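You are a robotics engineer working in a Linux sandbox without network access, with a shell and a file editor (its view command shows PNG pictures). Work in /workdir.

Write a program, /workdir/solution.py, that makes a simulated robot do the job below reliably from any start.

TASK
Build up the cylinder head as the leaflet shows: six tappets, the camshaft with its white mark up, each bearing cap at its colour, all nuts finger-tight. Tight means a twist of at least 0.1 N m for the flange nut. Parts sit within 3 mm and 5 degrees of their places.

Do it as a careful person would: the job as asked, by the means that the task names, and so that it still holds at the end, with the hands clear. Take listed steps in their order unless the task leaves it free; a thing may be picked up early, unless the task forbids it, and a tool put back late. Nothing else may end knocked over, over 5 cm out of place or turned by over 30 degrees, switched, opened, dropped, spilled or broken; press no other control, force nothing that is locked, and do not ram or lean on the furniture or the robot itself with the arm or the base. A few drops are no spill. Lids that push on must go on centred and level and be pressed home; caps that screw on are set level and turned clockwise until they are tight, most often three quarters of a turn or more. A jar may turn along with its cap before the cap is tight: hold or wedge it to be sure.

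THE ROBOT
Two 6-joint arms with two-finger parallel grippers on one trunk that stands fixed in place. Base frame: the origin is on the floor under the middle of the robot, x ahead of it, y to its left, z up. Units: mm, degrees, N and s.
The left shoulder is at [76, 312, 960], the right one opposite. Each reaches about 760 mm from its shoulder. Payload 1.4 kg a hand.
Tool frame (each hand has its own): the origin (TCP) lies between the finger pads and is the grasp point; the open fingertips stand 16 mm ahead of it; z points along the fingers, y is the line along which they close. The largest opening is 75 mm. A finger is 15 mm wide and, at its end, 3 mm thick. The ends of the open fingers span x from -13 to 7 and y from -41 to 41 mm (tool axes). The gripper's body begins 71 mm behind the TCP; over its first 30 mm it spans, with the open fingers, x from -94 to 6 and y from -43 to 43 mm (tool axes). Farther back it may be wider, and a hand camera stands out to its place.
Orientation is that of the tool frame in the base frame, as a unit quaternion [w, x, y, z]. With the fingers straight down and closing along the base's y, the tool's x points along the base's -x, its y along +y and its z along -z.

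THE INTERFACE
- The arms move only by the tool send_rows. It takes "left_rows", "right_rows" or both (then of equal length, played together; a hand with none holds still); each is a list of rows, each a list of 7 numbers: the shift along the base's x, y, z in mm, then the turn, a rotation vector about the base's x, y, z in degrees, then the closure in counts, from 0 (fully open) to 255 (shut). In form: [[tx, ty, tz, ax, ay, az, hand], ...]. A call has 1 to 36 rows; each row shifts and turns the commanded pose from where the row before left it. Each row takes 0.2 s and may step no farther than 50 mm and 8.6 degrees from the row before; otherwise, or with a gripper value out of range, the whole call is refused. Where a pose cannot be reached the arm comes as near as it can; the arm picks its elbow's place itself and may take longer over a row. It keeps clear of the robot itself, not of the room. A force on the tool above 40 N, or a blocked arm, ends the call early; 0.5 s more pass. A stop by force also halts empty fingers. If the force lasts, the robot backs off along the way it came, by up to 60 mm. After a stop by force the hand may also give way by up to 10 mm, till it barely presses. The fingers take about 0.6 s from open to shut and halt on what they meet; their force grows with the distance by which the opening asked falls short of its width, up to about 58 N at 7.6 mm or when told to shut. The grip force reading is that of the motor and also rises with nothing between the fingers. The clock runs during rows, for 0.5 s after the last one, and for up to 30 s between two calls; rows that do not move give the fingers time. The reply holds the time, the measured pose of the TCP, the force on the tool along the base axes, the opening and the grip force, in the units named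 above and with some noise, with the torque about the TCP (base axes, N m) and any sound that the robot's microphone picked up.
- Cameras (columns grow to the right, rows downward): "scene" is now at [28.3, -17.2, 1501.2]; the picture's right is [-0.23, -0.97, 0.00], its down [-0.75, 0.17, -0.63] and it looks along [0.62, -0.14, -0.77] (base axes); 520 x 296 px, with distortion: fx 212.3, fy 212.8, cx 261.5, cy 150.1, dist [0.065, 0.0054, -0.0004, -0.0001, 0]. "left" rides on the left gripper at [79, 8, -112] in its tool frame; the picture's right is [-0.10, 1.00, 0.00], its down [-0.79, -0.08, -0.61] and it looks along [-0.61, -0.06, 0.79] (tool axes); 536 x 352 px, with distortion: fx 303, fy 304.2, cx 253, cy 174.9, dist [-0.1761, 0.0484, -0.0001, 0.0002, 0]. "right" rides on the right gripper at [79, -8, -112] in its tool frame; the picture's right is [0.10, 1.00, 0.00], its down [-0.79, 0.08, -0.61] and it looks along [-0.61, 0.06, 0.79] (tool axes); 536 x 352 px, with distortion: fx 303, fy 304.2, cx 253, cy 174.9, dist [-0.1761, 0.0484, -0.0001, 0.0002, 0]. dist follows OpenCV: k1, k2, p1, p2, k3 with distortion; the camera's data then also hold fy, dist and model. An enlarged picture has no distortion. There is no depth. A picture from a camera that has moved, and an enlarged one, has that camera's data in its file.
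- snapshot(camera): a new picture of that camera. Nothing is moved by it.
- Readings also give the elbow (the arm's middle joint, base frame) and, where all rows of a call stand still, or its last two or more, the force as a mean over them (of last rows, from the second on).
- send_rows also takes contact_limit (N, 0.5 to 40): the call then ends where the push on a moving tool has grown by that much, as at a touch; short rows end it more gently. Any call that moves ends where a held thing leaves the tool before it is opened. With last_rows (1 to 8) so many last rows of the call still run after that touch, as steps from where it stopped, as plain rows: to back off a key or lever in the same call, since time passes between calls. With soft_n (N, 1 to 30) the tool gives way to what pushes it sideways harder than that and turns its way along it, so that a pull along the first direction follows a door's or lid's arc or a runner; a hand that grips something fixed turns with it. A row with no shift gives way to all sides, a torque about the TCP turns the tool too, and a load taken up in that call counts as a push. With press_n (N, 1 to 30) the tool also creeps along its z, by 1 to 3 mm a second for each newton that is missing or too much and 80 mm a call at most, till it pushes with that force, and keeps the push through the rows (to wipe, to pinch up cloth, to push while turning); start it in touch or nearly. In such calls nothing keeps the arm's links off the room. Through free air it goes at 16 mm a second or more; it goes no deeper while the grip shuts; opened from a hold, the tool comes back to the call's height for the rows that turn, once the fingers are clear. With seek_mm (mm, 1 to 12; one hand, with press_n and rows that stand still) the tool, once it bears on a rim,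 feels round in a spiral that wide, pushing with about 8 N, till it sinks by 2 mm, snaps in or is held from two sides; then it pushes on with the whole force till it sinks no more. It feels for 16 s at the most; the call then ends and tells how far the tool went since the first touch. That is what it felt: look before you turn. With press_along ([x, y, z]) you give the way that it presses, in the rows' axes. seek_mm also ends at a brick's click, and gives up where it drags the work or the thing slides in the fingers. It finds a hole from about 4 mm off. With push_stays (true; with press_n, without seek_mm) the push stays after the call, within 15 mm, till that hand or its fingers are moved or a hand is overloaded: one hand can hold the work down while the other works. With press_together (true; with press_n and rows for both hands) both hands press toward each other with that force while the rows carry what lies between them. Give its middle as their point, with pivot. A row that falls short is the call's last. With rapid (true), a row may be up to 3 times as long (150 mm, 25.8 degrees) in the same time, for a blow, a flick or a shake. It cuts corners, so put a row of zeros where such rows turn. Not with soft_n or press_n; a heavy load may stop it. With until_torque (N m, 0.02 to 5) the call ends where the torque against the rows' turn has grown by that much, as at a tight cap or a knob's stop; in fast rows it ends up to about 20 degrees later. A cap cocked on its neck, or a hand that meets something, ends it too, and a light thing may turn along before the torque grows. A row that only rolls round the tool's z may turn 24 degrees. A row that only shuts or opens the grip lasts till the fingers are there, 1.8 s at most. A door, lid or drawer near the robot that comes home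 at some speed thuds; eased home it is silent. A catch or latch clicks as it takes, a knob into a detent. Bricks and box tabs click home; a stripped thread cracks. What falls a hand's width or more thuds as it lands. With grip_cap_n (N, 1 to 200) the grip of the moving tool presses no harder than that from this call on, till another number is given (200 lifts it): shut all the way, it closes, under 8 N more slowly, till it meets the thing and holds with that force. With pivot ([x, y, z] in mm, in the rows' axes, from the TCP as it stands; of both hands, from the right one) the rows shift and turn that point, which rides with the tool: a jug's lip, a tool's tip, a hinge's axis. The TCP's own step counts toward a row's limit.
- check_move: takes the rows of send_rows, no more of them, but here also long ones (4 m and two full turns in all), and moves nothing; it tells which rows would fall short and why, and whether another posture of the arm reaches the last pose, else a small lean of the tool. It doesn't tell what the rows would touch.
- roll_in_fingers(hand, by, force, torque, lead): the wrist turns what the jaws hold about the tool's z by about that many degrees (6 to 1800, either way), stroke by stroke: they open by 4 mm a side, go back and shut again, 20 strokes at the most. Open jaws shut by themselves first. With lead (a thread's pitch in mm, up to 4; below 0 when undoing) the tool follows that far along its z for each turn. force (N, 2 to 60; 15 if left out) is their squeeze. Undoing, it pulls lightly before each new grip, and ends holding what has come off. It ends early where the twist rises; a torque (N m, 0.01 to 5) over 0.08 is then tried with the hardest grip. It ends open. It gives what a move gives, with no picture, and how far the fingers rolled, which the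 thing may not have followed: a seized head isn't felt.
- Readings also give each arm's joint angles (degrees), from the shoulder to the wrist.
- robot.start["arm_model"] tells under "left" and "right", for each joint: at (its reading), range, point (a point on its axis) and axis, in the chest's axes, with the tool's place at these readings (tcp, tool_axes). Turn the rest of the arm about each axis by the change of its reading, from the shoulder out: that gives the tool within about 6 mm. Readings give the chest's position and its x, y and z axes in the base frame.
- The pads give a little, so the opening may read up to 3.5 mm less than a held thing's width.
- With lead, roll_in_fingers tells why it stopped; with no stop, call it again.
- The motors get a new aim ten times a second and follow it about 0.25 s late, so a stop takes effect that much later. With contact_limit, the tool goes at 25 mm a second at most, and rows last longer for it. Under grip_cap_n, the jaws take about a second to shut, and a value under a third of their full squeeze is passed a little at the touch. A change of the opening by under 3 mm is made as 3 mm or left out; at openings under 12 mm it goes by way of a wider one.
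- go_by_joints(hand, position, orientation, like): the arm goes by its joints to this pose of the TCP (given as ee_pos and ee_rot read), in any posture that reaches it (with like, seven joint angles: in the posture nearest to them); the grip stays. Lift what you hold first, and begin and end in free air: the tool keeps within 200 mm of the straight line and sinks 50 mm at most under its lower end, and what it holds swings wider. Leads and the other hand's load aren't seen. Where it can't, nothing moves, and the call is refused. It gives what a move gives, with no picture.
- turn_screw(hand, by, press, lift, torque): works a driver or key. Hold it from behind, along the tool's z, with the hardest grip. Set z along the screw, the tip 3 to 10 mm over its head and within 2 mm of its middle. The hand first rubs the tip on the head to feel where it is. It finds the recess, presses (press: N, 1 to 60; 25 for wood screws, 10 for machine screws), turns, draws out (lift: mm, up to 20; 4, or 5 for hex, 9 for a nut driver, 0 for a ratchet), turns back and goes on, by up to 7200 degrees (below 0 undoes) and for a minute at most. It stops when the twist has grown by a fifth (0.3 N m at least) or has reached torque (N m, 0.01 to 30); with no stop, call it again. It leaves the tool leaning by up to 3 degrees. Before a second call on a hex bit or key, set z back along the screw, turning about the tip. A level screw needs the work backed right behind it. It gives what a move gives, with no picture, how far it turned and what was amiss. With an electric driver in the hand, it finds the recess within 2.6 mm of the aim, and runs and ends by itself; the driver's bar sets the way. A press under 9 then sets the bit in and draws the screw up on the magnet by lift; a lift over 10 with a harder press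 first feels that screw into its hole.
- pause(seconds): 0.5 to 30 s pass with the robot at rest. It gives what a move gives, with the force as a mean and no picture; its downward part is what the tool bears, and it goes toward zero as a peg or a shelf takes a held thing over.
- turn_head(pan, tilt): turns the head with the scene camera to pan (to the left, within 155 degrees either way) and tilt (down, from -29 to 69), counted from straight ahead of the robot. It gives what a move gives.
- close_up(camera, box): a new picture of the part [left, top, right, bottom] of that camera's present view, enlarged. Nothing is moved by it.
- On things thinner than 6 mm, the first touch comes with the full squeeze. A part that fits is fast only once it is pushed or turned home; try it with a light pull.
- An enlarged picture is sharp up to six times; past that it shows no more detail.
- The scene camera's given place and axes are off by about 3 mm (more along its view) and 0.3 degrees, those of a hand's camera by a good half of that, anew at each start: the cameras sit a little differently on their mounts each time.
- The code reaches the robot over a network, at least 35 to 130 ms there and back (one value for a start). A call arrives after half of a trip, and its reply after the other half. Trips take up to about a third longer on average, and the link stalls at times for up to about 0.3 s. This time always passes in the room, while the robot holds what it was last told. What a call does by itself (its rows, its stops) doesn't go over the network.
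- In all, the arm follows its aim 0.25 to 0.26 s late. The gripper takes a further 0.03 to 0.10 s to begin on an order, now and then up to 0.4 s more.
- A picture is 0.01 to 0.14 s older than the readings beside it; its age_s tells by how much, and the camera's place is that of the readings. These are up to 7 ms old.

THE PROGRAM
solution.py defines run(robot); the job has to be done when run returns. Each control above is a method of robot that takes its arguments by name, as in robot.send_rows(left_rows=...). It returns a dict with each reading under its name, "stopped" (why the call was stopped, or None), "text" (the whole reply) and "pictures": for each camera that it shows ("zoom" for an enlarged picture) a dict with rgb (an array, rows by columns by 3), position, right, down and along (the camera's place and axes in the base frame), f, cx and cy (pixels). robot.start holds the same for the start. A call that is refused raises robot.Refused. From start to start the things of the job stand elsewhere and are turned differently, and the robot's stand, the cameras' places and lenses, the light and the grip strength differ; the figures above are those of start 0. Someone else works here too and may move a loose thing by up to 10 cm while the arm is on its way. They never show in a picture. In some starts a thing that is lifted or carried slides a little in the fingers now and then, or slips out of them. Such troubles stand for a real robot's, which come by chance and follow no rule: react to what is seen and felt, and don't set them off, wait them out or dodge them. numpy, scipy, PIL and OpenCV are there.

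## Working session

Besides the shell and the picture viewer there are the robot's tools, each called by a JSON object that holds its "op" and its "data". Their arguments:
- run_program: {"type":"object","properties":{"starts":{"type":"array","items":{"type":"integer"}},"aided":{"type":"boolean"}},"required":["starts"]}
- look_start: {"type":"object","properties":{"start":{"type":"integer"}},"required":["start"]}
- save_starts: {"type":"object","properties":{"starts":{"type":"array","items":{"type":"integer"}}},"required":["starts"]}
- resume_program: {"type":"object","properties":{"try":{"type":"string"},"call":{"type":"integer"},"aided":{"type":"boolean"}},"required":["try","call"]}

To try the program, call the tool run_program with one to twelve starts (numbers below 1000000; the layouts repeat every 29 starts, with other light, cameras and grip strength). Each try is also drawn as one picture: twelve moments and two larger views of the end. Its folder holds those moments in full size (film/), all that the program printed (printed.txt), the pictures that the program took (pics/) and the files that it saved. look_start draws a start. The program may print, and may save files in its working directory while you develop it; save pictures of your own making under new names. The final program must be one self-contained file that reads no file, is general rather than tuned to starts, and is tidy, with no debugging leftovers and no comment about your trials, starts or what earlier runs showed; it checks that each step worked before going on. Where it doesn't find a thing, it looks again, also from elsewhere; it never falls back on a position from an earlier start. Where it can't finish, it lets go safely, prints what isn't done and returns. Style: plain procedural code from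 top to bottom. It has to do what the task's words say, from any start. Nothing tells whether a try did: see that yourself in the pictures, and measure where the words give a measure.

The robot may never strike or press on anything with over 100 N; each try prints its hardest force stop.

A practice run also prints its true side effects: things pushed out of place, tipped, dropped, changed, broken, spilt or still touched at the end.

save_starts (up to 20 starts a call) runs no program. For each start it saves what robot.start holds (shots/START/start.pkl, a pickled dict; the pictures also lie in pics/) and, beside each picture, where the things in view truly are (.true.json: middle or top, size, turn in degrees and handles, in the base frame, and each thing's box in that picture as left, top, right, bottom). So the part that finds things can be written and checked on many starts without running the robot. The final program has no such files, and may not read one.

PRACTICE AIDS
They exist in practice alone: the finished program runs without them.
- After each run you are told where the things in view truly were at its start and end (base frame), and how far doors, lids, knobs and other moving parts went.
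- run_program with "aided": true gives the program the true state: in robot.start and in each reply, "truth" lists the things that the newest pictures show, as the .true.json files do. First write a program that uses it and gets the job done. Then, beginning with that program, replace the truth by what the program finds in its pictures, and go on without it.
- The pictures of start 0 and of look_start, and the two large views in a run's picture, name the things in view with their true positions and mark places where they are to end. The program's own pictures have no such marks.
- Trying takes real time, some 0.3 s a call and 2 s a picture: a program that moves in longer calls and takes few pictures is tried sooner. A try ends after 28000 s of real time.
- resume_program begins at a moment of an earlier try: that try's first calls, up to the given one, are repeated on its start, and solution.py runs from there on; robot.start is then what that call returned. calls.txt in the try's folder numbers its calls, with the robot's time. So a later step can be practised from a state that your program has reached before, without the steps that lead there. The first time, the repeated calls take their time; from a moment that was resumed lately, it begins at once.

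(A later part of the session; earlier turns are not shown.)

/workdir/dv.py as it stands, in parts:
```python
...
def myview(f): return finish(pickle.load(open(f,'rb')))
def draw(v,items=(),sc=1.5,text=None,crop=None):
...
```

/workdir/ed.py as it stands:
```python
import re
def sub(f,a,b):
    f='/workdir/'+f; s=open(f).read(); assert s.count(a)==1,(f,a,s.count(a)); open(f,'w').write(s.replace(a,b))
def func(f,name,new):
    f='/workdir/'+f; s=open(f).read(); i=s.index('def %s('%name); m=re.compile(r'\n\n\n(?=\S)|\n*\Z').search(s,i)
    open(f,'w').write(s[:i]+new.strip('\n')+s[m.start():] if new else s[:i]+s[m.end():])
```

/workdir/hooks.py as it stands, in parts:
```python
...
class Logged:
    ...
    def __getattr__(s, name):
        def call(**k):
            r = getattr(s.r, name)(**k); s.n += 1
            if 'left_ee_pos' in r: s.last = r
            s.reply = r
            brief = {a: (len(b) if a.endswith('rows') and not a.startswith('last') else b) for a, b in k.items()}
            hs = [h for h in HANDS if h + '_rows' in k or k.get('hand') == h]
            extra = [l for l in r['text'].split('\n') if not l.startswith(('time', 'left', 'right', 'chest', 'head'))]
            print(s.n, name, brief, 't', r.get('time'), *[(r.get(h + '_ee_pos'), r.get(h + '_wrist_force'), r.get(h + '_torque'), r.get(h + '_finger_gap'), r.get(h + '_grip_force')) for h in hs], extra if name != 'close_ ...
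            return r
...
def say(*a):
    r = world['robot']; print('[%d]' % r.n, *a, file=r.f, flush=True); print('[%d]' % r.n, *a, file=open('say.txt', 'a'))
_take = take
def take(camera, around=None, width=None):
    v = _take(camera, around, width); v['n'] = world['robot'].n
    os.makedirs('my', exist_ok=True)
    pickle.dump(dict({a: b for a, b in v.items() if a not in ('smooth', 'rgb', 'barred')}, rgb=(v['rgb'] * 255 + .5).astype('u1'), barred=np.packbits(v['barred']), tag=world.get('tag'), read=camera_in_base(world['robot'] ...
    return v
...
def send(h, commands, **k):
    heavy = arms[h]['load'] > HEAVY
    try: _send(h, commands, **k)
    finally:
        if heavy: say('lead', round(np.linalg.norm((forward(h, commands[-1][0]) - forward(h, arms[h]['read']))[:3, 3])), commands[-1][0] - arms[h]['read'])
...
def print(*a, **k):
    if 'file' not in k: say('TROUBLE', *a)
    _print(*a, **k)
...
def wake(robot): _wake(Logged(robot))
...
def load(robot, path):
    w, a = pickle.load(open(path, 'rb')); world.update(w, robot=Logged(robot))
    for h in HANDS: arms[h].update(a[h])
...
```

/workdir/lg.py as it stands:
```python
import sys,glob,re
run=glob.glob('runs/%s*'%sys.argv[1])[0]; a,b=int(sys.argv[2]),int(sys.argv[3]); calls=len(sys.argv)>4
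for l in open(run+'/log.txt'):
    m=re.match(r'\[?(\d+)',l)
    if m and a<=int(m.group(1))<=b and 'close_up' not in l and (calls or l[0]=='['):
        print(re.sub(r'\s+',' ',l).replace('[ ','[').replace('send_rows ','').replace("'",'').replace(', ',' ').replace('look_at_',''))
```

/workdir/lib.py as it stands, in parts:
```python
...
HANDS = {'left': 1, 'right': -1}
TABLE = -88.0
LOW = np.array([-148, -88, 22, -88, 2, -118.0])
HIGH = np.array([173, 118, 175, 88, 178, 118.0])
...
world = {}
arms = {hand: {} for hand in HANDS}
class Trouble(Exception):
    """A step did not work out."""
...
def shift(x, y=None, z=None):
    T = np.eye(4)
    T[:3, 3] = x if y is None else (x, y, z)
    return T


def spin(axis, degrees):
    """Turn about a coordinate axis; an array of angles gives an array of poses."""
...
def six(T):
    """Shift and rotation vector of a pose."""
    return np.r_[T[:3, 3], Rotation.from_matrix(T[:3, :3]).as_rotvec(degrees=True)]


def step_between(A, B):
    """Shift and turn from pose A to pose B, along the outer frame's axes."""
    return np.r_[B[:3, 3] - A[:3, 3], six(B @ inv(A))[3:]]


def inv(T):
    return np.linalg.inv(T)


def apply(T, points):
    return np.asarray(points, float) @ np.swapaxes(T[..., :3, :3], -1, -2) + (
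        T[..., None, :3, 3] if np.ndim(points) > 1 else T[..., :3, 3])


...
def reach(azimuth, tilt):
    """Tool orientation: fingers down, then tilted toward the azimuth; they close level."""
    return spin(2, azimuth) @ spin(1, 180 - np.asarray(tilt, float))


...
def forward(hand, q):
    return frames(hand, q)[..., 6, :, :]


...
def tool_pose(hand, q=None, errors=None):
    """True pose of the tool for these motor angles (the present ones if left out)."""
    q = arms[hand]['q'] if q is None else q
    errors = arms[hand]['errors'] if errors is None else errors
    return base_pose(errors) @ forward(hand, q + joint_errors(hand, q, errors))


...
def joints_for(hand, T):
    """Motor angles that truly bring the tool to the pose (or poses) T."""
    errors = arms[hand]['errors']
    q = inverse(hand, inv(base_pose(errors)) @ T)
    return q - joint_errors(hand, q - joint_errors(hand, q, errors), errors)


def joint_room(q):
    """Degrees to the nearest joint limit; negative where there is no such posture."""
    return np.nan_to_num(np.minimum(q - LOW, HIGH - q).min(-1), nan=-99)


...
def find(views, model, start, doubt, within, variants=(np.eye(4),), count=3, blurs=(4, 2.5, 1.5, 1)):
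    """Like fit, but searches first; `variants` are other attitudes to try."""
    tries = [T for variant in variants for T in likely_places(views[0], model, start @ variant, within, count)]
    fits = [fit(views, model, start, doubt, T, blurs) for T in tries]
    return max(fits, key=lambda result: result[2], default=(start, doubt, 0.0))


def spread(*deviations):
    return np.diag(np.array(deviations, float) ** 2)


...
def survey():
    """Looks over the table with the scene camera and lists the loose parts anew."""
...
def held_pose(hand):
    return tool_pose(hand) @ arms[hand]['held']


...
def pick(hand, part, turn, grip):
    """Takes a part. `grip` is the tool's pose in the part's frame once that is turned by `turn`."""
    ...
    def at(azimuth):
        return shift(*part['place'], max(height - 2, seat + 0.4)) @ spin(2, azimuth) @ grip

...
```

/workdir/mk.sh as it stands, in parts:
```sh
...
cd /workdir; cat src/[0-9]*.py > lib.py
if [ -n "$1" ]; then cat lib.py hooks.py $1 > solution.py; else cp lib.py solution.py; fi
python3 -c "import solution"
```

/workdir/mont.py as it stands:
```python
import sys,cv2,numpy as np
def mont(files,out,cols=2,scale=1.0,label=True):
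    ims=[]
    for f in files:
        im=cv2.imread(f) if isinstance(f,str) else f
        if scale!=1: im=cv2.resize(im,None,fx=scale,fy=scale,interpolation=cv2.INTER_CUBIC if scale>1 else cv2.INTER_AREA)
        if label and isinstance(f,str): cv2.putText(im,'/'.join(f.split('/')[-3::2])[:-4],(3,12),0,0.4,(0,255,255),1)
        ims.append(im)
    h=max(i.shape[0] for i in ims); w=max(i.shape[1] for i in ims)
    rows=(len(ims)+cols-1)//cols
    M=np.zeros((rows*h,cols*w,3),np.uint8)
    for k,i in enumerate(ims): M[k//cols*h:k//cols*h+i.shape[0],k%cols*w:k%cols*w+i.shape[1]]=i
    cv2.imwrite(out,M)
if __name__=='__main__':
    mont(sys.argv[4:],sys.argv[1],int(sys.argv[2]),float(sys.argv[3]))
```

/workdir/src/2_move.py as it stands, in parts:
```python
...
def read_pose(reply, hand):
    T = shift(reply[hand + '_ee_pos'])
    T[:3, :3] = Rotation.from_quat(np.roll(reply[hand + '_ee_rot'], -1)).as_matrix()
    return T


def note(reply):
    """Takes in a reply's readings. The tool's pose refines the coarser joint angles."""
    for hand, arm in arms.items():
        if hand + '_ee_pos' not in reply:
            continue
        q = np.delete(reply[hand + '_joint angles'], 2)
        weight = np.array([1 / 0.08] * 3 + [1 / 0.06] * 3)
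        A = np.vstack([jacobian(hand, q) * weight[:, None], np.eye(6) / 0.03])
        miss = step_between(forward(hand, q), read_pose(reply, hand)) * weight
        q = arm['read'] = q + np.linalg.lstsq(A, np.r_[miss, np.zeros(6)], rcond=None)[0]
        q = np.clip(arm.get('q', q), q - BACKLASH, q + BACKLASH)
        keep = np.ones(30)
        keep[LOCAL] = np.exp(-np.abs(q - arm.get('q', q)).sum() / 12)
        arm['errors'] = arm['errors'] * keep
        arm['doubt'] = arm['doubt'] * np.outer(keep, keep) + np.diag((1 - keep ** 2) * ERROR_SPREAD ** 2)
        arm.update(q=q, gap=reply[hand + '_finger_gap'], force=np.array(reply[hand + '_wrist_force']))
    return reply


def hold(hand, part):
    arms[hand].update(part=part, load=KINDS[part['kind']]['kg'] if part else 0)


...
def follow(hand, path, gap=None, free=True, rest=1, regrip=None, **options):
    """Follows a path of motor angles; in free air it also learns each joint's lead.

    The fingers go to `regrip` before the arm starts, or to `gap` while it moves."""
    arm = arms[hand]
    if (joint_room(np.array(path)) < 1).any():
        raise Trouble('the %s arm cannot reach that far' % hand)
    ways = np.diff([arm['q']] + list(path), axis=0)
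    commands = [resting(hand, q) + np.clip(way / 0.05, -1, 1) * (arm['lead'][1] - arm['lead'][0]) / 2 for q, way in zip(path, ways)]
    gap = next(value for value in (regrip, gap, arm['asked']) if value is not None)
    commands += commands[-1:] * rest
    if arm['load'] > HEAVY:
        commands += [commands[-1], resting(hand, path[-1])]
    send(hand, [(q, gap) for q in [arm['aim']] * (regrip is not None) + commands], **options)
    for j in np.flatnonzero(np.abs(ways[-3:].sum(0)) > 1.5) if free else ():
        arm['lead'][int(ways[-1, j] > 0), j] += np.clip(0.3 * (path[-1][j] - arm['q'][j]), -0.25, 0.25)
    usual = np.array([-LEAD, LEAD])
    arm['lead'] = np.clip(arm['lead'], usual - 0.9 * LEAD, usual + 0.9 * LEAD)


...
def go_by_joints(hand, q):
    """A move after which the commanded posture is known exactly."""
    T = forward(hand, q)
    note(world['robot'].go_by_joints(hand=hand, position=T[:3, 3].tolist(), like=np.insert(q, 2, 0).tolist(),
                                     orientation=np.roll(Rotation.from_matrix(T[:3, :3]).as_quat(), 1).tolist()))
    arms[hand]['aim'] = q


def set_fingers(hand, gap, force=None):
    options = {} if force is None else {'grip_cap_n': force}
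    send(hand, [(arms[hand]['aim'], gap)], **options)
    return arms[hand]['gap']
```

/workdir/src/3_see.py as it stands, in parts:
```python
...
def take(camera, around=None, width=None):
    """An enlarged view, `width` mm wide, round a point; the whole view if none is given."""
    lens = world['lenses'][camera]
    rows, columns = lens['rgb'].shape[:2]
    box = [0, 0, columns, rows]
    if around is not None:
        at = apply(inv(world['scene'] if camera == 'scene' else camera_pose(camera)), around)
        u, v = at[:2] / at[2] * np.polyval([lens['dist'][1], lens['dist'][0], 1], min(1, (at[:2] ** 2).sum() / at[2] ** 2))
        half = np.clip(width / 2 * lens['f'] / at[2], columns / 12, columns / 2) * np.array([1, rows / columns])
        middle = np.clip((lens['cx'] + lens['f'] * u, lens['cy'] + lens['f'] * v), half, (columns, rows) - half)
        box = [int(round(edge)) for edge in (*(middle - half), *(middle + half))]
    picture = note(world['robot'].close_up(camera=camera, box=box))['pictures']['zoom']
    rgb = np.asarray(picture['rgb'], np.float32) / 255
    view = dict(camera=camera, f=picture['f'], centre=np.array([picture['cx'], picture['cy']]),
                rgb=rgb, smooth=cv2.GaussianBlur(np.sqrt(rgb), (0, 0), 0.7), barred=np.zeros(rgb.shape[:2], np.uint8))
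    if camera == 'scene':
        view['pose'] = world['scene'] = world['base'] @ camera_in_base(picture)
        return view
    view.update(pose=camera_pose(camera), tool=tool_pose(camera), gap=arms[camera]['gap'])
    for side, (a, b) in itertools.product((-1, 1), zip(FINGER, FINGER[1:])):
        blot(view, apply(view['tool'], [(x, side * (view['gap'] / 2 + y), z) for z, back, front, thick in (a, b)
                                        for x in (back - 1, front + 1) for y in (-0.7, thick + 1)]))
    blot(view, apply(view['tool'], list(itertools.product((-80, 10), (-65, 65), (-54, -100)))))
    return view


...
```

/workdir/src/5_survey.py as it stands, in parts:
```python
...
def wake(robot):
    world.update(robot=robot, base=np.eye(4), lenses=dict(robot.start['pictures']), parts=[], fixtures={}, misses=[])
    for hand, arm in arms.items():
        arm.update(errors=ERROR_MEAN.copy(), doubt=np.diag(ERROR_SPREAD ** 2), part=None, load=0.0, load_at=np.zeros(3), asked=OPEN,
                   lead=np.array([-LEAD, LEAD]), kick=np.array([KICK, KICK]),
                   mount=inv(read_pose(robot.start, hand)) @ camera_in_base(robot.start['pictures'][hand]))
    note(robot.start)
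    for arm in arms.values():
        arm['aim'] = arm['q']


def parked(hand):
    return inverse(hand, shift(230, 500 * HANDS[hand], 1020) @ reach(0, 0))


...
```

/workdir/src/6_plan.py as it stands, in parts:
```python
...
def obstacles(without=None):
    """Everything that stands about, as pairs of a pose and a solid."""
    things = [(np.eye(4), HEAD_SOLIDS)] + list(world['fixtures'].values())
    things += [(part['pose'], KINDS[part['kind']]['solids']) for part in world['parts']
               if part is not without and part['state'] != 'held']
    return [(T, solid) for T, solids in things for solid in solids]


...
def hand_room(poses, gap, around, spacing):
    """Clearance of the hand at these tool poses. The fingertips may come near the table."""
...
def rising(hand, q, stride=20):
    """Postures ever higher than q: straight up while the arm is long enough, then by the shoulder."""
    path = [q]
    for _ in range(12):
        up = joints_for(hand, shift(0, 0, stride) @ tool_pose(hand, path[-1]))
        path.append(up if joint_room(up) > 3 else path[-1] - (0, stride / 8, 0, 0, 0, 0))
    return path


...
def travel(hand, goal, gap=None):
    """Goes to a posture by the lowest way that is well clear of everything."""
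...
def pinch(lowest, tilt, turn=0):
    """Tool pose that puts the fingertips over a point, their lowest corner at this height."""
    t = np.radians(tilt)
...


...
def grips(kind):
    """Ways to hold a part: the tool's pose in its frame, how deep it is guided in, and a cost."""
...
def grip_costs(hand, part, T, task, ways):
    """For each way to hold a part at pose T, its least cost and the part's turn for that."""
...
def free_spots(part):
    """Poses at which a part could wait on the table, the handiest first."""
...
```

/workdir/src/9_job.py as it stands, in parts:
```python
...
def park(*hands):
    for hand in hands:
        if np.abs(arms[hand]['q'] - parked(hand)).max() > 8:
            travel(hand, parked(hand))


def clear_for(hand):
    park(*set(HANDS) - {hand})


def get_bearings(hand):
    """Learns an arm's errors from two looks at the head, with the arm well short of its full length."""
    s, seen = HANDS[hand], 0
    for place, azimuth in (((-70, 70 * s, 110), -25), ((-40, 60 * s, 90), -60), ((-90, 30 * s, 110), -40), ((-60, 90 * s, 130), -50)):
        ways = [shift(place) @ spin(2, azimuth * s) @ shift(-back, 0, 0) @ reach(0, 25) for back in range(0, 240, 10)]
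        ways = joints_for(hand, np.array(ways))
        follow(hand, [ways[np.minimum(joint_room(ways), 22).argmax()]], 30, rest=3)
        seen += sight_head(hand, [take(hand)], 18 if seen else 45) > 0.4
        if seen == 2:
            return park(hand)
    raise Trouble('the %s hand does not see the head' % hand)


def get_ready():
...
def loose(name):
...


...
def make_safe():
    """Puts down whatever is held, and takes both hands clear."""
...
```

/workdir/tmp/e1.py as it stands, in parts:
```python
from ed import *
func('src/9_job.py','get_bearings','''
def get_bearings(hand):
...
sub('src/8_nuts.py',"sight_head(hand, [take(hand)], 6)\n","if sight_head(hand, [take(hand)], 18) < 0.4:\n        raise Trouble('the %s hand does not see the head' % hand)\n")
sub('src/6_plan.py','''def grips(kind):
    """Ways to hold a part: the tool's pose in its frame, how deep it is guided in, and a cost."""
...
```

View /workdir/tmp/a.png

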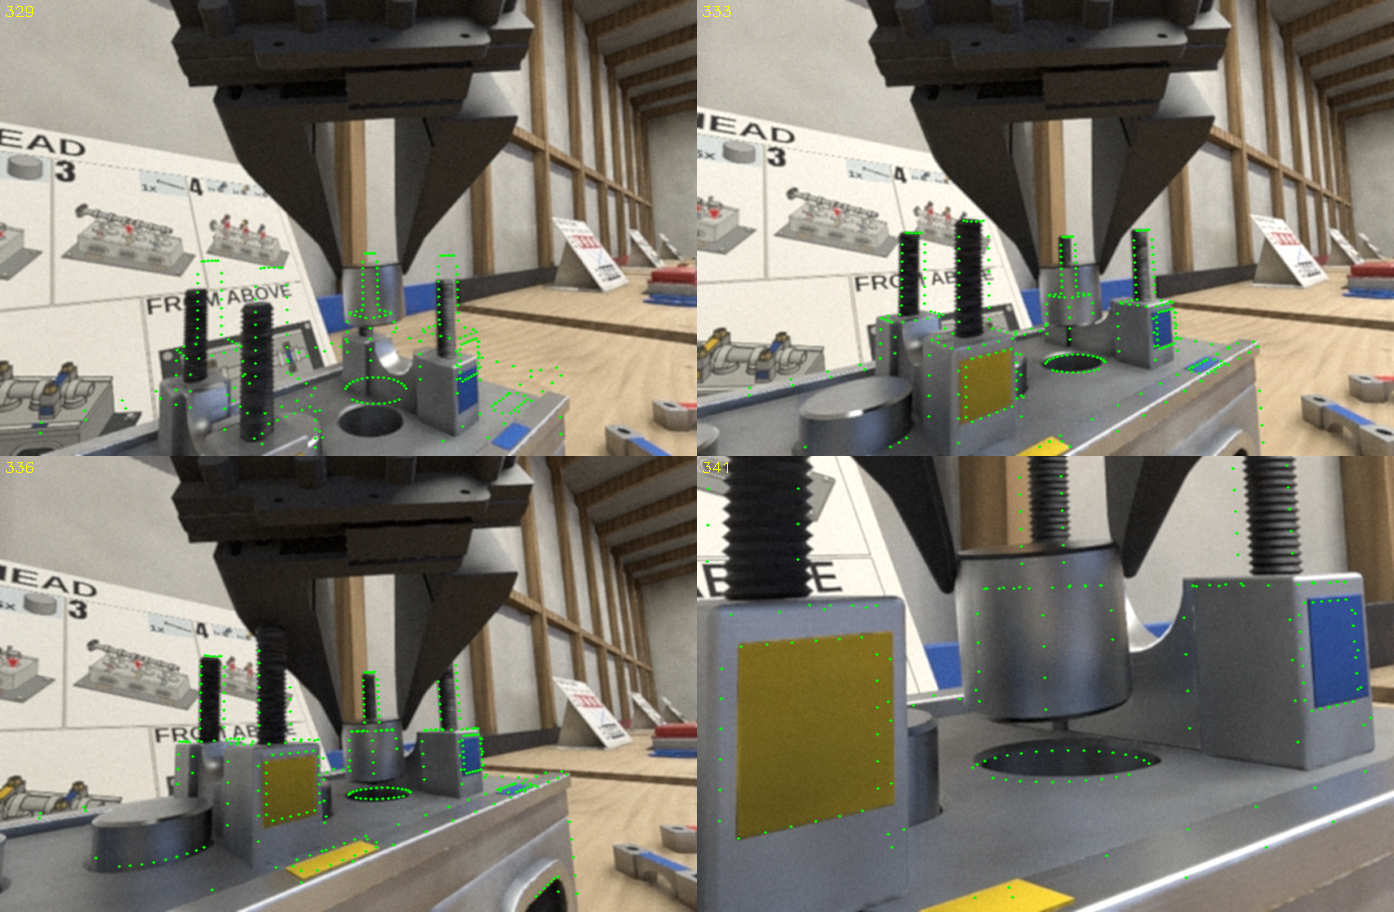

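```bash
cd /workdir && N=100 ./py lg.py 028_start29 325 336 c | cut -c1-170 | grep -v "] load"; grep -h "sight" runs/028_start29/say.txt | awk '{for(i=1;i<=NF;i++) if($i=="chi" && $(i+1)>14) print}' | tr -s ' ' | cut -c1-120 | head -30; python3 - <<'EOF'
import pickle,numpy as np,glob,json
np.set_printoptions(precision=2,suppress=True,linewidth=200)
for n in (328,329,332,333,335,336):
    v=pickle.load(open('/workdir/runs/028_start29/my/%04d.pkl'%n,'rb')); print(n,v['q'],v['read'][:3,3])
print(sorted(glob.glob('/workdir/runs/028_start29/pics/*'))[:3], len(glob.glob('/workdir/runs/028_start29/pics/*')))
EOF
```

```text
[325] pick [-9.05 0.23 31.95 -0.12 125.56 -0.24] 
[325] attitude_for az -40 sink 4 
326 {left_rows: 1} t 573.6 ([694.3 175.8 815.6] [-2.0 -0.7 -2.9] [-0.02 -0.06 0.04] 24.5 34.1) [] 
327 {left_rows: 17} t 577.6 ([617.0 -108.3 906.7] [8.3 -6.0 1.2] [0.07 0.07 0.0] 24.5 33.5) [] 
[329] sight left 18 0.44 [1.1 -4.2 9.8 -0.8 -1.2 -0.2] chi 102.3 q [34. 67. 35. 21. 81. 4.] 
[329] work 0.44 [-0.42 -63.21 39.27 -1.92 5.89 0.15] 
[329] attitude_for az -40 sink 4 
330 {left_rows: 3} t 579.8 ([621.0 -109.9 976.1] [-5.2 3.6 -2.0] [-0.03 -0.05 -0.03] 24.5 34.8) [] 
331 {left_rows: 8} t 582.0 ([613.4 -103.5 893.6] [2.4 -0.5 0.6] [-0.01 0.05 -0.02] 24.5 34.2) [] 
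[333] sight left 18 0.46 [-1.1 -1.2 -0.3 0.1 0. -0.2] chi 7.5 q [34. 61. 50. 9. 82. 3.] 
[333] work 0.46 [-4.21 -57.49 18.26 -2.01 4.5 0.08] 
334 {left_rows: 4} t 584.1 ([616.6 -105.3 881.7] [0.9 0.1 2.2] [0.01 0.08 0.0] 24.5 34.3) [] 
[336] sight left 8 0.46 [-0.4 -0.8 0.8 -0.2 -0. -0.1] chi 3.6 q [34. 62. 54. 3. 82. 3.] 
[336] work 0.46 [0.7 -60.38 7.25 -3.21 2.43 -0.01] 
[240] sight left 18 0.56 [ 1.8 3. 0.7 0.1 -0.2 0.3] chi 23.3 q [27. 65. 32. 36. 78. -2.]
[283] sight left 18 0.43 [-2. -1.7 -3.6 0.1 0.3 -0.4] chi 24.1 q [33. 62. 41. 24. 86. -3.]
[329] sight left 18 0.44 [ 1.1 -4.2 9.8 -0.8 -1.2 -0.2] chi 102.3 q [34. 67. 35. 21. 81. 4.]
[422] sight right 18 0.57 [ 3.1 -3.8 0.7 0. -0. -0.5] chi 37.9 q [ 17. 52. 55. 36. 81. -22.]
[480] sight right 0 0.54 [1.2 4.5 1.3 0.3 0.3 0.2] chi 17.6 q [ -5. 66. 42. 52. 55. -61.]
328 [33.78 66.71 35.02 21.31 81.41  3.6 ] [518.1 -18.1 906.2]
329 [33.78 66.71 35.02 21.31 81.41  3.6 ] [517.9 -17.9 904.7]
332 [33.83 61.31 50.19  9.09 81.98  3.41] [511.2 -12.2 881.2]
333 [33.83 61.31 50.19  9.09 81.98  3.41] [511.3 -12.3 881.2]
335 [33.83 61.62 53.98  2.78 81.98  2.99] [515.6 -14.  864.3]
336 [33.83 61.62 53.98  2.78 81.98  2.99] [515.7 -14.  864.3]
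['/workdir/runs/028_start29/pics/000_left.json', '/workdir/runs/028_start29/pics/000_left.png', '/workdir/runs/028_start29/pics/000_right.json'] 516
```

```bash
cd /workdir && cat > tmp/mv.py <<'EOF'
from dv import *
import sys
for run in sorted(glob.glob('runs/%s*'%sys.argv[1])):
    st=sorted(glob.glob(run+'/states/*.pkl')); rows=[]
    M={}
    for f in sorted(glob.glob(run+'/my/*.pkl')):
        v=pickle.load(open(f,'rb'))
        if v['camera']=='scene': continue
        h=v['camera']; T=inv(forward(h,v['q']))@v['read']
        M.setdefault(h,[]).append((v['n'],T,v['q']))
    for h,L in M.items():
        m=np.median([T[:3,3] for n,T,q in L],0)
        d=np.array([np.linalg.norm(T[:3,3]-m) for n,T,q in L])
        print(run[-7:],h,len(L),'pct',np.percentile(d,[50,90,97]),'big:',' '.join('%d:%.1f(J3=%d)'%(n,x,q[2]) for (n,T,q),x in zip(L,d) if x>1.8))
EOF
./py tmp/mv.py 028; ./py tmp/mv.py 027; ./py tmp/mv.py 026
```

```text
start29 left 132 pct [1.05 1.8  2.43] big: 49:1.8(J3=98) 128:2.2(J3=117) 270:1.8(J3=87) 282:1.9(J3=41) 283:3.6(J3=41) 301:2.1(J3=95) 316:2.4(J3=75) 328:6.8(J3=35) 329:5.5(J3=35) 462:2.1(J3=87) 477:1.9(J3=51) 529:2.1(J3=70) 551:2.6(J3=50) 574:1.9(J3=93)
start29 right 31 pct [1.13 1.48 1.7 ] big: 
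start32 left 179 pct [0.98 1.54 1.88] big: 111:1.8(J3=48) 112:2.4(J3=48) 116:1.9(J3=48) 233:2.1(J3=40) 240:2.0(J3=41) 379:2.2(J3=39) 655:1.8(J3=45) 671:1.8(J3=42) 955:2.8(J3=26)
start32 right 98 pct [0.89 1.92 2.15] big: 165:1.8(J3=53) 201:1.9(J3=113) 252:1.8(J3=122) 289:2.1(J3=128) 290:2.1(J3=128) 292:2.0(J3=129) 293:2.0(J3=129) 304:2.0(J3=46) 305:2.0(J3=46) 350:1.9(J3=61) 512:2.4(J3=37) 513:2.4(J3=37) 538:2.3(J3=47)
start37 left 41 pct [0.9  1.44 1.77] big: 67:1.8(J3=36)
start37 right 23 pct [0.99 1.59 2.18] big: 173:3.2(J3=53)
start40 left 41 pct [0.99 1.73 1.89] big: 94:1.8(J3=96) 98:1.9(J3=39) 143:2.4(J3=107)
start40 right 250 pct [1.12 1.95 2.36] big: 45:1.8(J3=54) 46:1.8(J3=54) 59:2.1(J3=31) 80:2.1(J3=71) 116:1.9(J3=50) 220:2.9(J3=87) 227:2.0(J3=88) 334:1.9(J3=42) 352:1.9(J3=91) 359:1.9(J3=61) 360:1.9(J3=61) 383:2.4(J3=44) 391:2.0(J3=46) 519:1.9(J3=60) 525:1.9(J3
_start0 left 1 pct [0. 0. 0.] big: 
start11 left 3 pct [1.28 1.46 1.5 ] big: 
start11 right 33 pct [1.07 1.69 1.74] big: 21:1.9(J3=89)
_start3 left 3 pct [1.09 1.42 1.48] big: 
_start3 right 32 pct [1.33 2.09 2.77] big: 47:2.1(J3=31) 52:2.7(J3=25) 53:3.8(J3=25) 98:2.1(J3=39)
_start6 left 141 pct [0.91 1.54 1.71] big: 61:1.9(J3=56) 820:1.8(J3=71)
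_start6 right 137 pct [1.52 2.5  2.76] big: 25:2.1(J3=26) 180:1.8(J3=65) 190:1.9(J3=98) 206:2.9(J3=101) 229:1.9(J3=62) 255:2.5(J3=101) 277:2.1(J3=64) 287:1.9(J3=98) 303:2.9(J3=101) 326:1.9(J3=64) 352:2.8(J3=102) 375:2.3(J3=66) 385:2.0(J3=99) 401:2.5(J3=102) 42
start11 left 47 pct [0.72 2.   2.14] big: 23:1.9(J3=103) 31:2.1(J3=65) 32:2.2(J3=65) 141:2.0(J3=42) 142:2.0(J3=42) 144:2.0(J3=47) 145:2.0(J3=47) 253:2.2(J3=56)
start11 right 171 pct [1.02 1.56 1.75] big: 49:2.2(J3=79) 68:1.9(J3=69) 71:2.8(J3=38) 452:1.9(J3=70) 517:2.4(J3=51)
_start2 left 121 pct [0.92 1.5  1.65] big: 563:1.8(J3=53)
_start2 right 70 pct [0.89 1.79 1.97] big: 120:2.0(J3=82) 121:2.2(J3=82) 169:1.9(J3=43) 278:1.9(J3=112) 314:2.3(J3=56) 535:2.0(J3=56)
_start3 left 103 pct [1.   1.54 1.75] big: 401:2.6(J3=46)
_start3 right 61 pct [1.23 1.91 1.94] big: 131:1.9(J3=40) 193:1.9(J3=36) 194:2.0(J3=36) 221:1.9(J3=68) 222:1.9(J3=68) 224:1.8(J3=74) 225:1.8(J3=74) 230:1.9(J3=74) 235:2.2(J3=71) 326:1.9(J3=47) 327:1.9(J3=47) 358:1.9(J3=44)
_start5 left 57 pct [0.8  1.4  1.62] big: 13:2.0(J3=39)
_start5 right 3 pct [1.46 1.55 1.56] big: 
```

```bash
cd /workdir && cat > tmp/la.py <<'EOF'
from dv import *
run=glob.glob('runs/028_start29')[0]; out=[]
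for n,xy in ((301,(19,309)),(447,(18,308)),(462,(18,308)),(128,(-118,431))):
    v=myview(run+'/my/%04d.pkl'%n); T0=shift(*xy,TABLE)
    T,_,s=find([v],tappet_model,T0,spread(15,15,3,1,1,.01),15)
    print(n,s,six(T)); out.append(draw(v,[(tappet_model,T0),(tappet_model,T)],1.3,n))
mont(out,'tmp/a.png',2)
EOF
./py tmp/la.py
```

```text
301 0.2802429208821006 [ 15.56 310.   -86.45  -0.51   1.41   0.  ]
447 0.29246379302132114 [ 21.81 312.21 -90.54  -0.6   -0.07   0.  ]
462 0.2629607145939415 [ 25.43 313.   -92.6   -0.69   0.33   0.  ]
128 0.394969810682116 [-116.53  431.75  -85.74    0.04    0.59   -0.  ]
```

View /workdir/tmp/a.png

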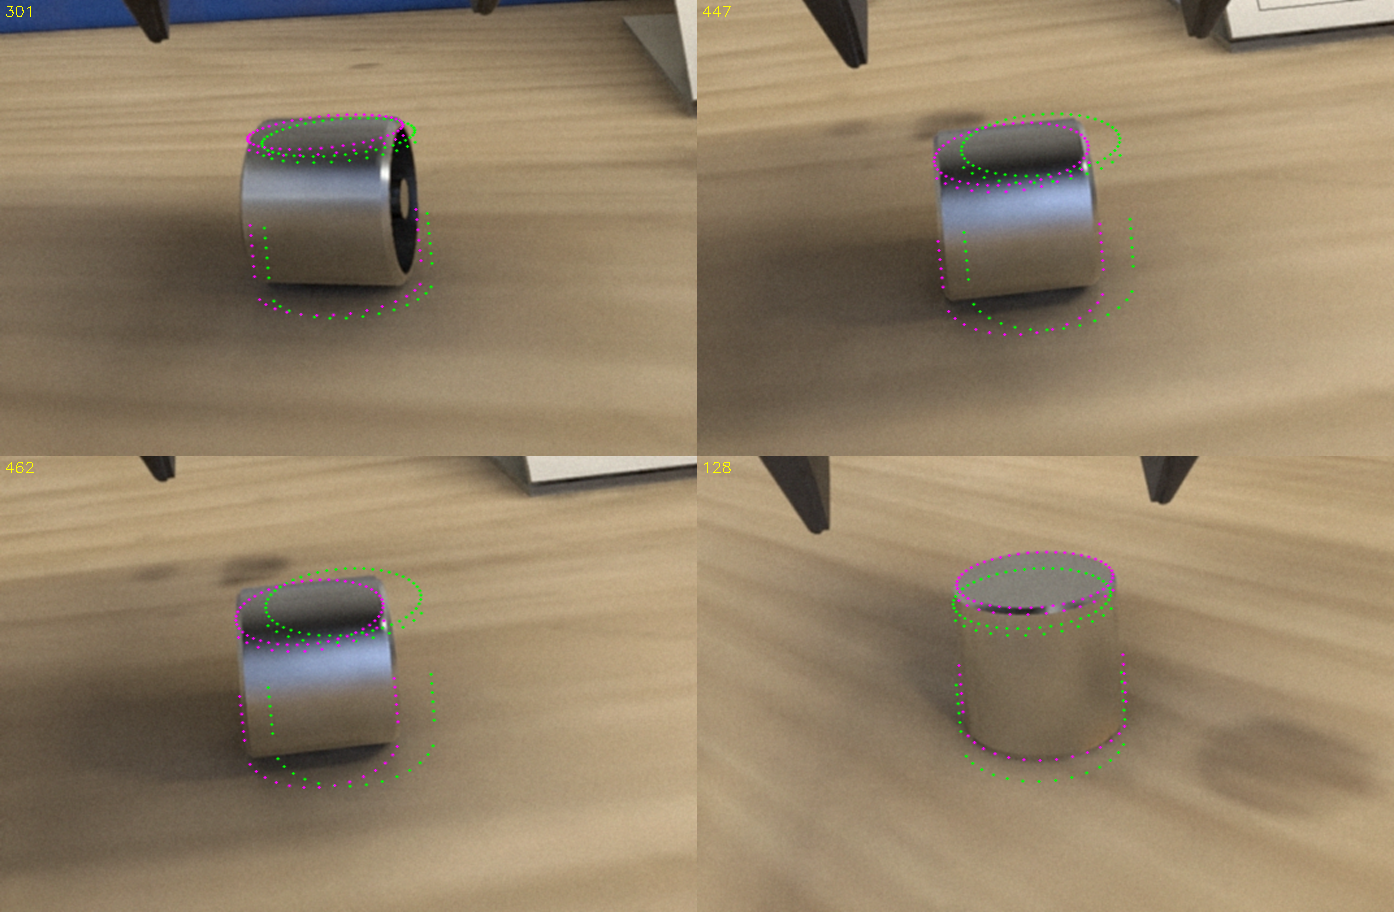

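```bash
cd /workdir && grep -l "left the tool" runs/*/log.txt | while read f; do echo "# $f"; grep -B1 "left the tool" $f | grep -v "^--" | grep -v until_torque | tr -s ' ' | sed "s/send_rows //; s/'//g" | cut -c1-250; done | head -60; N=30 ./py lg.py 028_start29 30 36 c | cut -c1-220
```

```text
# runs/015_start2/log.txt
30 {left_rows: 12} t 34.7 ([589.5, 267.1, 1042.9], [-6.2, -0.4, -2.1], [0.06, -0.05, 0.07], 24.8, 36.3) []
31 {left_rows: 11} t 37.4 ([480.5, 107.5, 944.0], [-2.8, 0.4, 0.9], [0.01, -0.02, 0.05], 0.0, 31.7) [heard: thud, stopped in row 8 (left hand): the held thing left the tool; the commanded pose is now the measured one]
# runs/022_start2/log.txt
[40] turned -50 -48.4 12.2 12.6 lag [ 1.79 -0.85 -2.31] [0.13, -0.1, 0.28]
41 {left_rows: 3} t 330.4 ([458.2, -10.9, 900.7], [-0.1, 0.1, 0.0], [0.01, 0.0, 0.02], 0.0, 25.7) [stopped in row 3 (left hand): the held thing left the tool; the commanded pose is now the measured one]
# runs/026_start2/log.txt
[467] settle 2.95 [22.06 82.03 74.14]
468 {left_rows: 11, grip_cap_n: 40} t 957.9 ([501.2, 80.6, 909.5], [0.9, -0.3, 0.8], [0.0, 0.01, 0.02], 0.0, 11.2) [stopped in row 11 (left hand): the held thing left the tool; the commanded pose is now the measured one]
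[468] TROUBLE the left arm was stopped: stopped in row 11 (left hand): the held thing left the tool; the commanded pose is now the measured one
[522] settle 1.93 [21.82 82.28 59.16]
[523] TROUBLE the left arm was stopped: stopped in row 5 (left hand): the held thing left the tool; the commanded pose is now the measured one
524 {left_rows: 5} t 1098.7 ([499.6, 76.2, 963.3], [0.4, -0.4, 0.3], [0.01, 0.01, 0.0], 0.0, 24.3) [stopped in row 5 (left hand): the held thing left the tool; the commanded pose is now the measured one]
[524] TROUBLE again the left arm was stopped: stopped in row 5 (left hand): the held thing left the tool; the commanded pose is now the measured one
# runs/026_start3/log.txt
[30] set_fingers 24.5
31 {left_rows: 5} t 51.4 ([604.5, 343.9, 804.5], [1.0, -1.9, -1.9], [0.02, -0.04, 0.03], 3.4, 0.0) [stopped in row 5 (left hand): the held thing left the tool; the commanded pose is now the measured one]
[31] TROUBLE the left arm was stopped: stopped in row 5 (left hand): the held thing left the tool; the commanded pose is now the measured one
[135] set_fingers 24.5
136 {right_rows: 5} t 242.8 ([388.2, 289.0, 815.6], [0.1, -0.3, -2.7], [0.04, -0.02, 0.0], 4.9, 0.1) [stopped in row 5 (right hand): the held thing left the tool; the commanded pose is now the measured one]
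[136] TROUBLE the right arm was stopped: stopped in row 5 (right hand): the held thing left the tool; the commanded pose is now the measured one
[154] set_fingers 24.9
155 {right_rows: 5} t 278.8 ([386.6, 285.7, 813.9], [0.7, 1.4, -2.5], [0.07, 0.02, 0.0], 0.0, 31.9) [stopped in row 5 (right hand): the held thing left the tool; the commanded pose is now the measured one]
[155] TROUBLE the right arm was stopped: stopped in row 5 (right hand): the held thing left the tool; the commanded pose is now the measured one
[465] settle 2.06 [19.69 76.89 56.93]
[466] TROUBLE the left arm was stopped: stopped in row 5 (left hand): the held thing left the tool; the commanded pose is now the measured one
467 {left_rows: 5} t 961.7 ([555.9, 79.6, 967.0], [1.6, -1.4, 0.2], [-0.07, -0.02, -0.01], 0.0, 5.9) [stops so far: 2, stopped in row 5 (left hand): the held thing left the tool; the commanded pose is now the measured one]
[467] TROUBLE again the left arm was stopped: stopped in row 5 (left hand): the held thing left the tool; the commanded pose is now the measured one
# runs/028_start29/log.txt
[33] attitude_for az -70 sink 7
34 {left_rows: 10} t 47.1 ([638.7, 63.3, 958.9], [0.9, -0.6, 0.4], [0.0, 0.01, 0.0], 0.0, 44.2) [heard: thud, stopped in row 7 (left hand): the held thing left the tool; the commanded pose is now the measured one]
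# runs/028_start32/log.txt
[1045] settle 3.84 [-24.73 78.67 74.14]
1046 {left_rows: 12, grip_cap_n: 40} t 2415.3 ([502.1, 73.4, 909.5], [0.0, -1.2, 1.1], [0.0, -0.03, 0.01], 0.0, 8.4) [stopped in row 1 (left hand): the held thing left the tool; the commanded pose is now the measured one]
[1102] settle 3.37 [-23.73 78.54 72.63]
# runs/028_start40/log.txt
[250] attitude_for az 0 sink 7
251 {right_rows: 6} t 460.3 ([305.1, -361.3, 911.8], [0.3, -1.4, -1.9], [0.0, -0.03, -0.01], 0.0, 37.6) [stopped in row 5 (right hand): the held thing left the tool; the commanded pose is now the measured one]
[30] look_at 0.65 [-24.63 345.46 -85.94 -0.01 0.04 -0. ] 
[30] settle 0.93 [-30.44 347.37 -57.6 ] 
31 {left_rows: 1 grip_cap_n: 40} t 42.2 ([596.9 295.5 775.2] [0.8 -0.5 2.4] [0.03 0.07 0.03] 25.2 35.3) [] 
[31] set_fingers 25.2 
32 {left_rows: 5} t 43.9 ([596.0 294.9 803.3] [0.0 0.3 -3.3] [0.07 -0.08 0.01] 25.2 34.1) [] 
[33] load 0.66 [17.77 0.23 22.89] 
[33] pick [-5.8 0.11 28.4 -0.36 130.64 -0.77] 
[33] attitude_for az -70 sink 7 
34 {left_rows: 10} t 47.1 ([638.7 63.3 958.9] [0.9 -0.6 0.4] [0.0 0.01 0.0] 0.0 44.2) [heard: thud stopped in row 7 (left hand): the held thing left the tool; the commanded pose is now the measured one] 
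[34] TROUBLE At the tappet: the tappet has slipped out 
35 {left_rows: 1} t 48.1 ([638.7 63.0 959.0] [2.2 0.1 1.5] [0.0 0.05 -0.02] 13.9 0.0) [] 
[35] set_fingers 13.9 
36 {left_rows: 5} t 49.8 ([637.4 65.1 1015.3] [0.2 0.2 -1.2] [0.0 -0.03 0.01] 13.9 0.0) [] 
```

```bash
cd /workdir && cat > tmp/e2.py <<'EOF'
from ed import *
sub('src/2_move.py','''    if (joint_room(np.array(path)) < 1).any():
        raise Trouble('the %s arm cannot reach that far' % hand)
''','''    if (joint_room(np.array(path)) < -3).any():
        raise Trouble('the %s arm cannot reach that far' % hand)
    path = list(np.clip(path, LOW + 1, HIGH - 1))
''')
sub('src/6_plan.py',"path.append(up if joint_room(up) > 3 else","path.append(up if joint_room(up) > 3 and up[2] > LOW[2] + 10 else")
sub('src/9_job.py','''            travel(hand, parked(hand))
''','''            travel(hand, parked(hand))
            go_by_joints(hand, parked(hand))
''')
sub('src/9_job.py','''                park(hand)
                go_by_joints(hand, parked(hand))
''','''                park(hand)
''')
sub('src/3_see.py','''    picture = note(world['robot'].close_up(camera=camera, box=box))['pictures']['zoom']
''','''    picture = still_picture(camera, box)
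''')
sub('src/3_see.py','''def take(camera, around''','''def still_picture(camera, box):
    """A picture in which the camera stands where it was last read; a stretched arm swings on for a while."""
    for _ in range(5):
        picture = world['robot'].close_up(camera=camera, box=box)['pictures']['zoom']
        if camera == 'scene' or np.linalg.norm(apply(arms[camera]['read pose'], arms[camera]['lens']) - picture['position']) < 0.7:
            break
        send(camera, [(arms[camera]['aim'], arms[camera]['asked'])] * 3)
    return picture


def take(camera, around''')
sub('src/2_move.py','''        miss = step_between(forward(hand, q), read_pose(reply, hand)) * weight
''','''        arm['read pose'] = read_pose(reply, hand)
        miss = step_between(forward(hand, q), arm['read pose']) * weight
''')
sub('src/5_survey.py',"        arm['aim'] = arm['q']\n","        arm.update(aim=arm['q'], lens=arm['mount'][:3, 3])\n")
sub('hooks.py',"r.get(h + '_finger_gap'), r.get(h + '_grip_force'))","r.get(h + '_finger_gap'), r.get(h + '_grip_force'), [round(x) for x in r.get(h + '_joint angles', [])])")
EOF
./py tmp/e2.py; cat > exp_drop.py <<'EOF'
def run(robot):
    wake(robot); get_ready(); R = world['robot']; rng = np.random.default_rng(int(abs(world['base'][0, 3]) * 100))
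    spots = [(330, 60), (420, 200), (330, -90), (300, 200), (430, -260), (380, 330), (280, -10)]
    todo = loose('tappet')[:4] + loose('nut')[:5] + [p for p in world['parts'] if p['kind'] == 'cap']
    for k, part in enumerate(todo):
        try:
            ways = grips(part['kind'])
            opts = [(h, *grip_costs(h, part, part['pose'], 'take', ways)) for h in HANDS]
            hand, costs, turns = min(opts, key=lambda o: o[1].min()); j = costs.argmin()
            if not np.isfinite(costs[j]): continue
            clear_for(hand); pick(hand, part, turns[j], ways[j][0])
            spot = free_spots(part)[0]
            b = apply(inv(world['base']), spot[:3, 3]); az = np.degrees(np.arctan2(b[1] - 300 * HANDS[hand], b[0] - 60))
            T = shift(0, 0, 150) @ shift(spot[:3, 3]) @ reach(az, rng.uniform(-10, 50))
            travel(hand, joints_for(hand, T)); at = held_pose(hand)
            hold(hand, None); set_fingers(hand, 60); R.pause(seconds=3); park(hand)
            r = R.snapshot(camera='scene')
            things = [t for t in r['truth'] if part['kind'] in t['name'] and 'cradle' not in t['name']] if isinstance(r['truth'], list) else [t for t in r['truth']['things'] if part['kind'] in t['name']]
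            others = [p['pose'][:2, 3] for p in world['parts'] if p is not part and p['kind'] == part['kind']]
            new = [t for t in things if all(np.linalg.norm(apply(world['base'], t['centre'])[:2] - o) > 18 for o in others)]
            new.sort(key=lambda t: np.linalg.norm(apply(world['base'], t['centre'])[:2] - at[:2, 3]))
            if not new:
                say('NOTE lost', part['name']); world['parts'] = [p for p in world['parts'] if p is not part]; continue
            t = new[0]; c = apply(world['base'], t['centre'])
            part.update(pose=shift(c[0], c[1], TABLE), state='loose')
            say('NOTE dropped', part['name'], 'lean', round(np.degrees(np.arccos(at[2, 2]))), 'moved', (c - at[:3, 3])[:2].round(), 'c', c.round(1), {a: b for a, b in t.items() if a not in ('box', 'name')})
            world['tag'] = ('drop', part['kind'], c, t)
            take('scene', c, 100); take('scene', c, 600)
            b = t['centre']; hand = 'left' if b[1] > -40 else 'right'; az = np.degrees(np.arctan2(b[1] - 300 * HANDS[hand], b[0] - 60))
            for da, tilt in ((0, 10), (45, 35), (-40, -25)):
                q = joints_for(hand, shift(c[0], c[1], TABLE + 35) @ spin(2, az + da) @ pinch(4, tilt))
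                if joint_room(q) > 5 and hand_room(tool_pose(hand, q[None]), 50, obstacles(), 6)[0] > 8:
                    travel(hand, q, 50); world['tag'] = ('drop', part['kind'], c, t); take(hand, c, 100)
            park(hand)
        except Trouble as e:
            print('trouble', e); make_safe()
    world['tag'] = 'last'; survey()
EOF
./mk.sh exp_drop.py; python3 -c "
import json; j=json.load(open('/workdir/shots/3/pics/000_scene.true.json')); print(j.keys(), j['things'][0])"; grep -n "truth" exp_*.py | head -5 | cut -c1-200
```

```text
dict_keys(['time_s', 'things']) {'name': 'bucket tappet', 'centre': [519.0, 222.0, 752.0], 'size': [26.0, 26.0, 24.0], 'yaw': -104.0, 'tilt': 0, 'foot_top_z': [740.0, 764.0], 'box': [217, 134, 223, 141]}
exp_a.py:11:    take('scene'); taps = [apply(world['base'], t['centre']) for t in truth('tappet')]; say(taps)
exp_b.py:3:    take('scene'); taps = [apply(world['base'], t['centre']) for t in truth('tappet')]
exp_c.py:3:    take('scene'); taps = [apply(world['base'], t['centre']) for t in truth('tappet')]
exp_drop.py:18:            things = [t for t in r['truth'] if part['kind'] in t['name'] and 'cradle' not in t['name']] if isinstance(r['truth'], list) else [t for t in r['truth']['things'] if part['ki
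```

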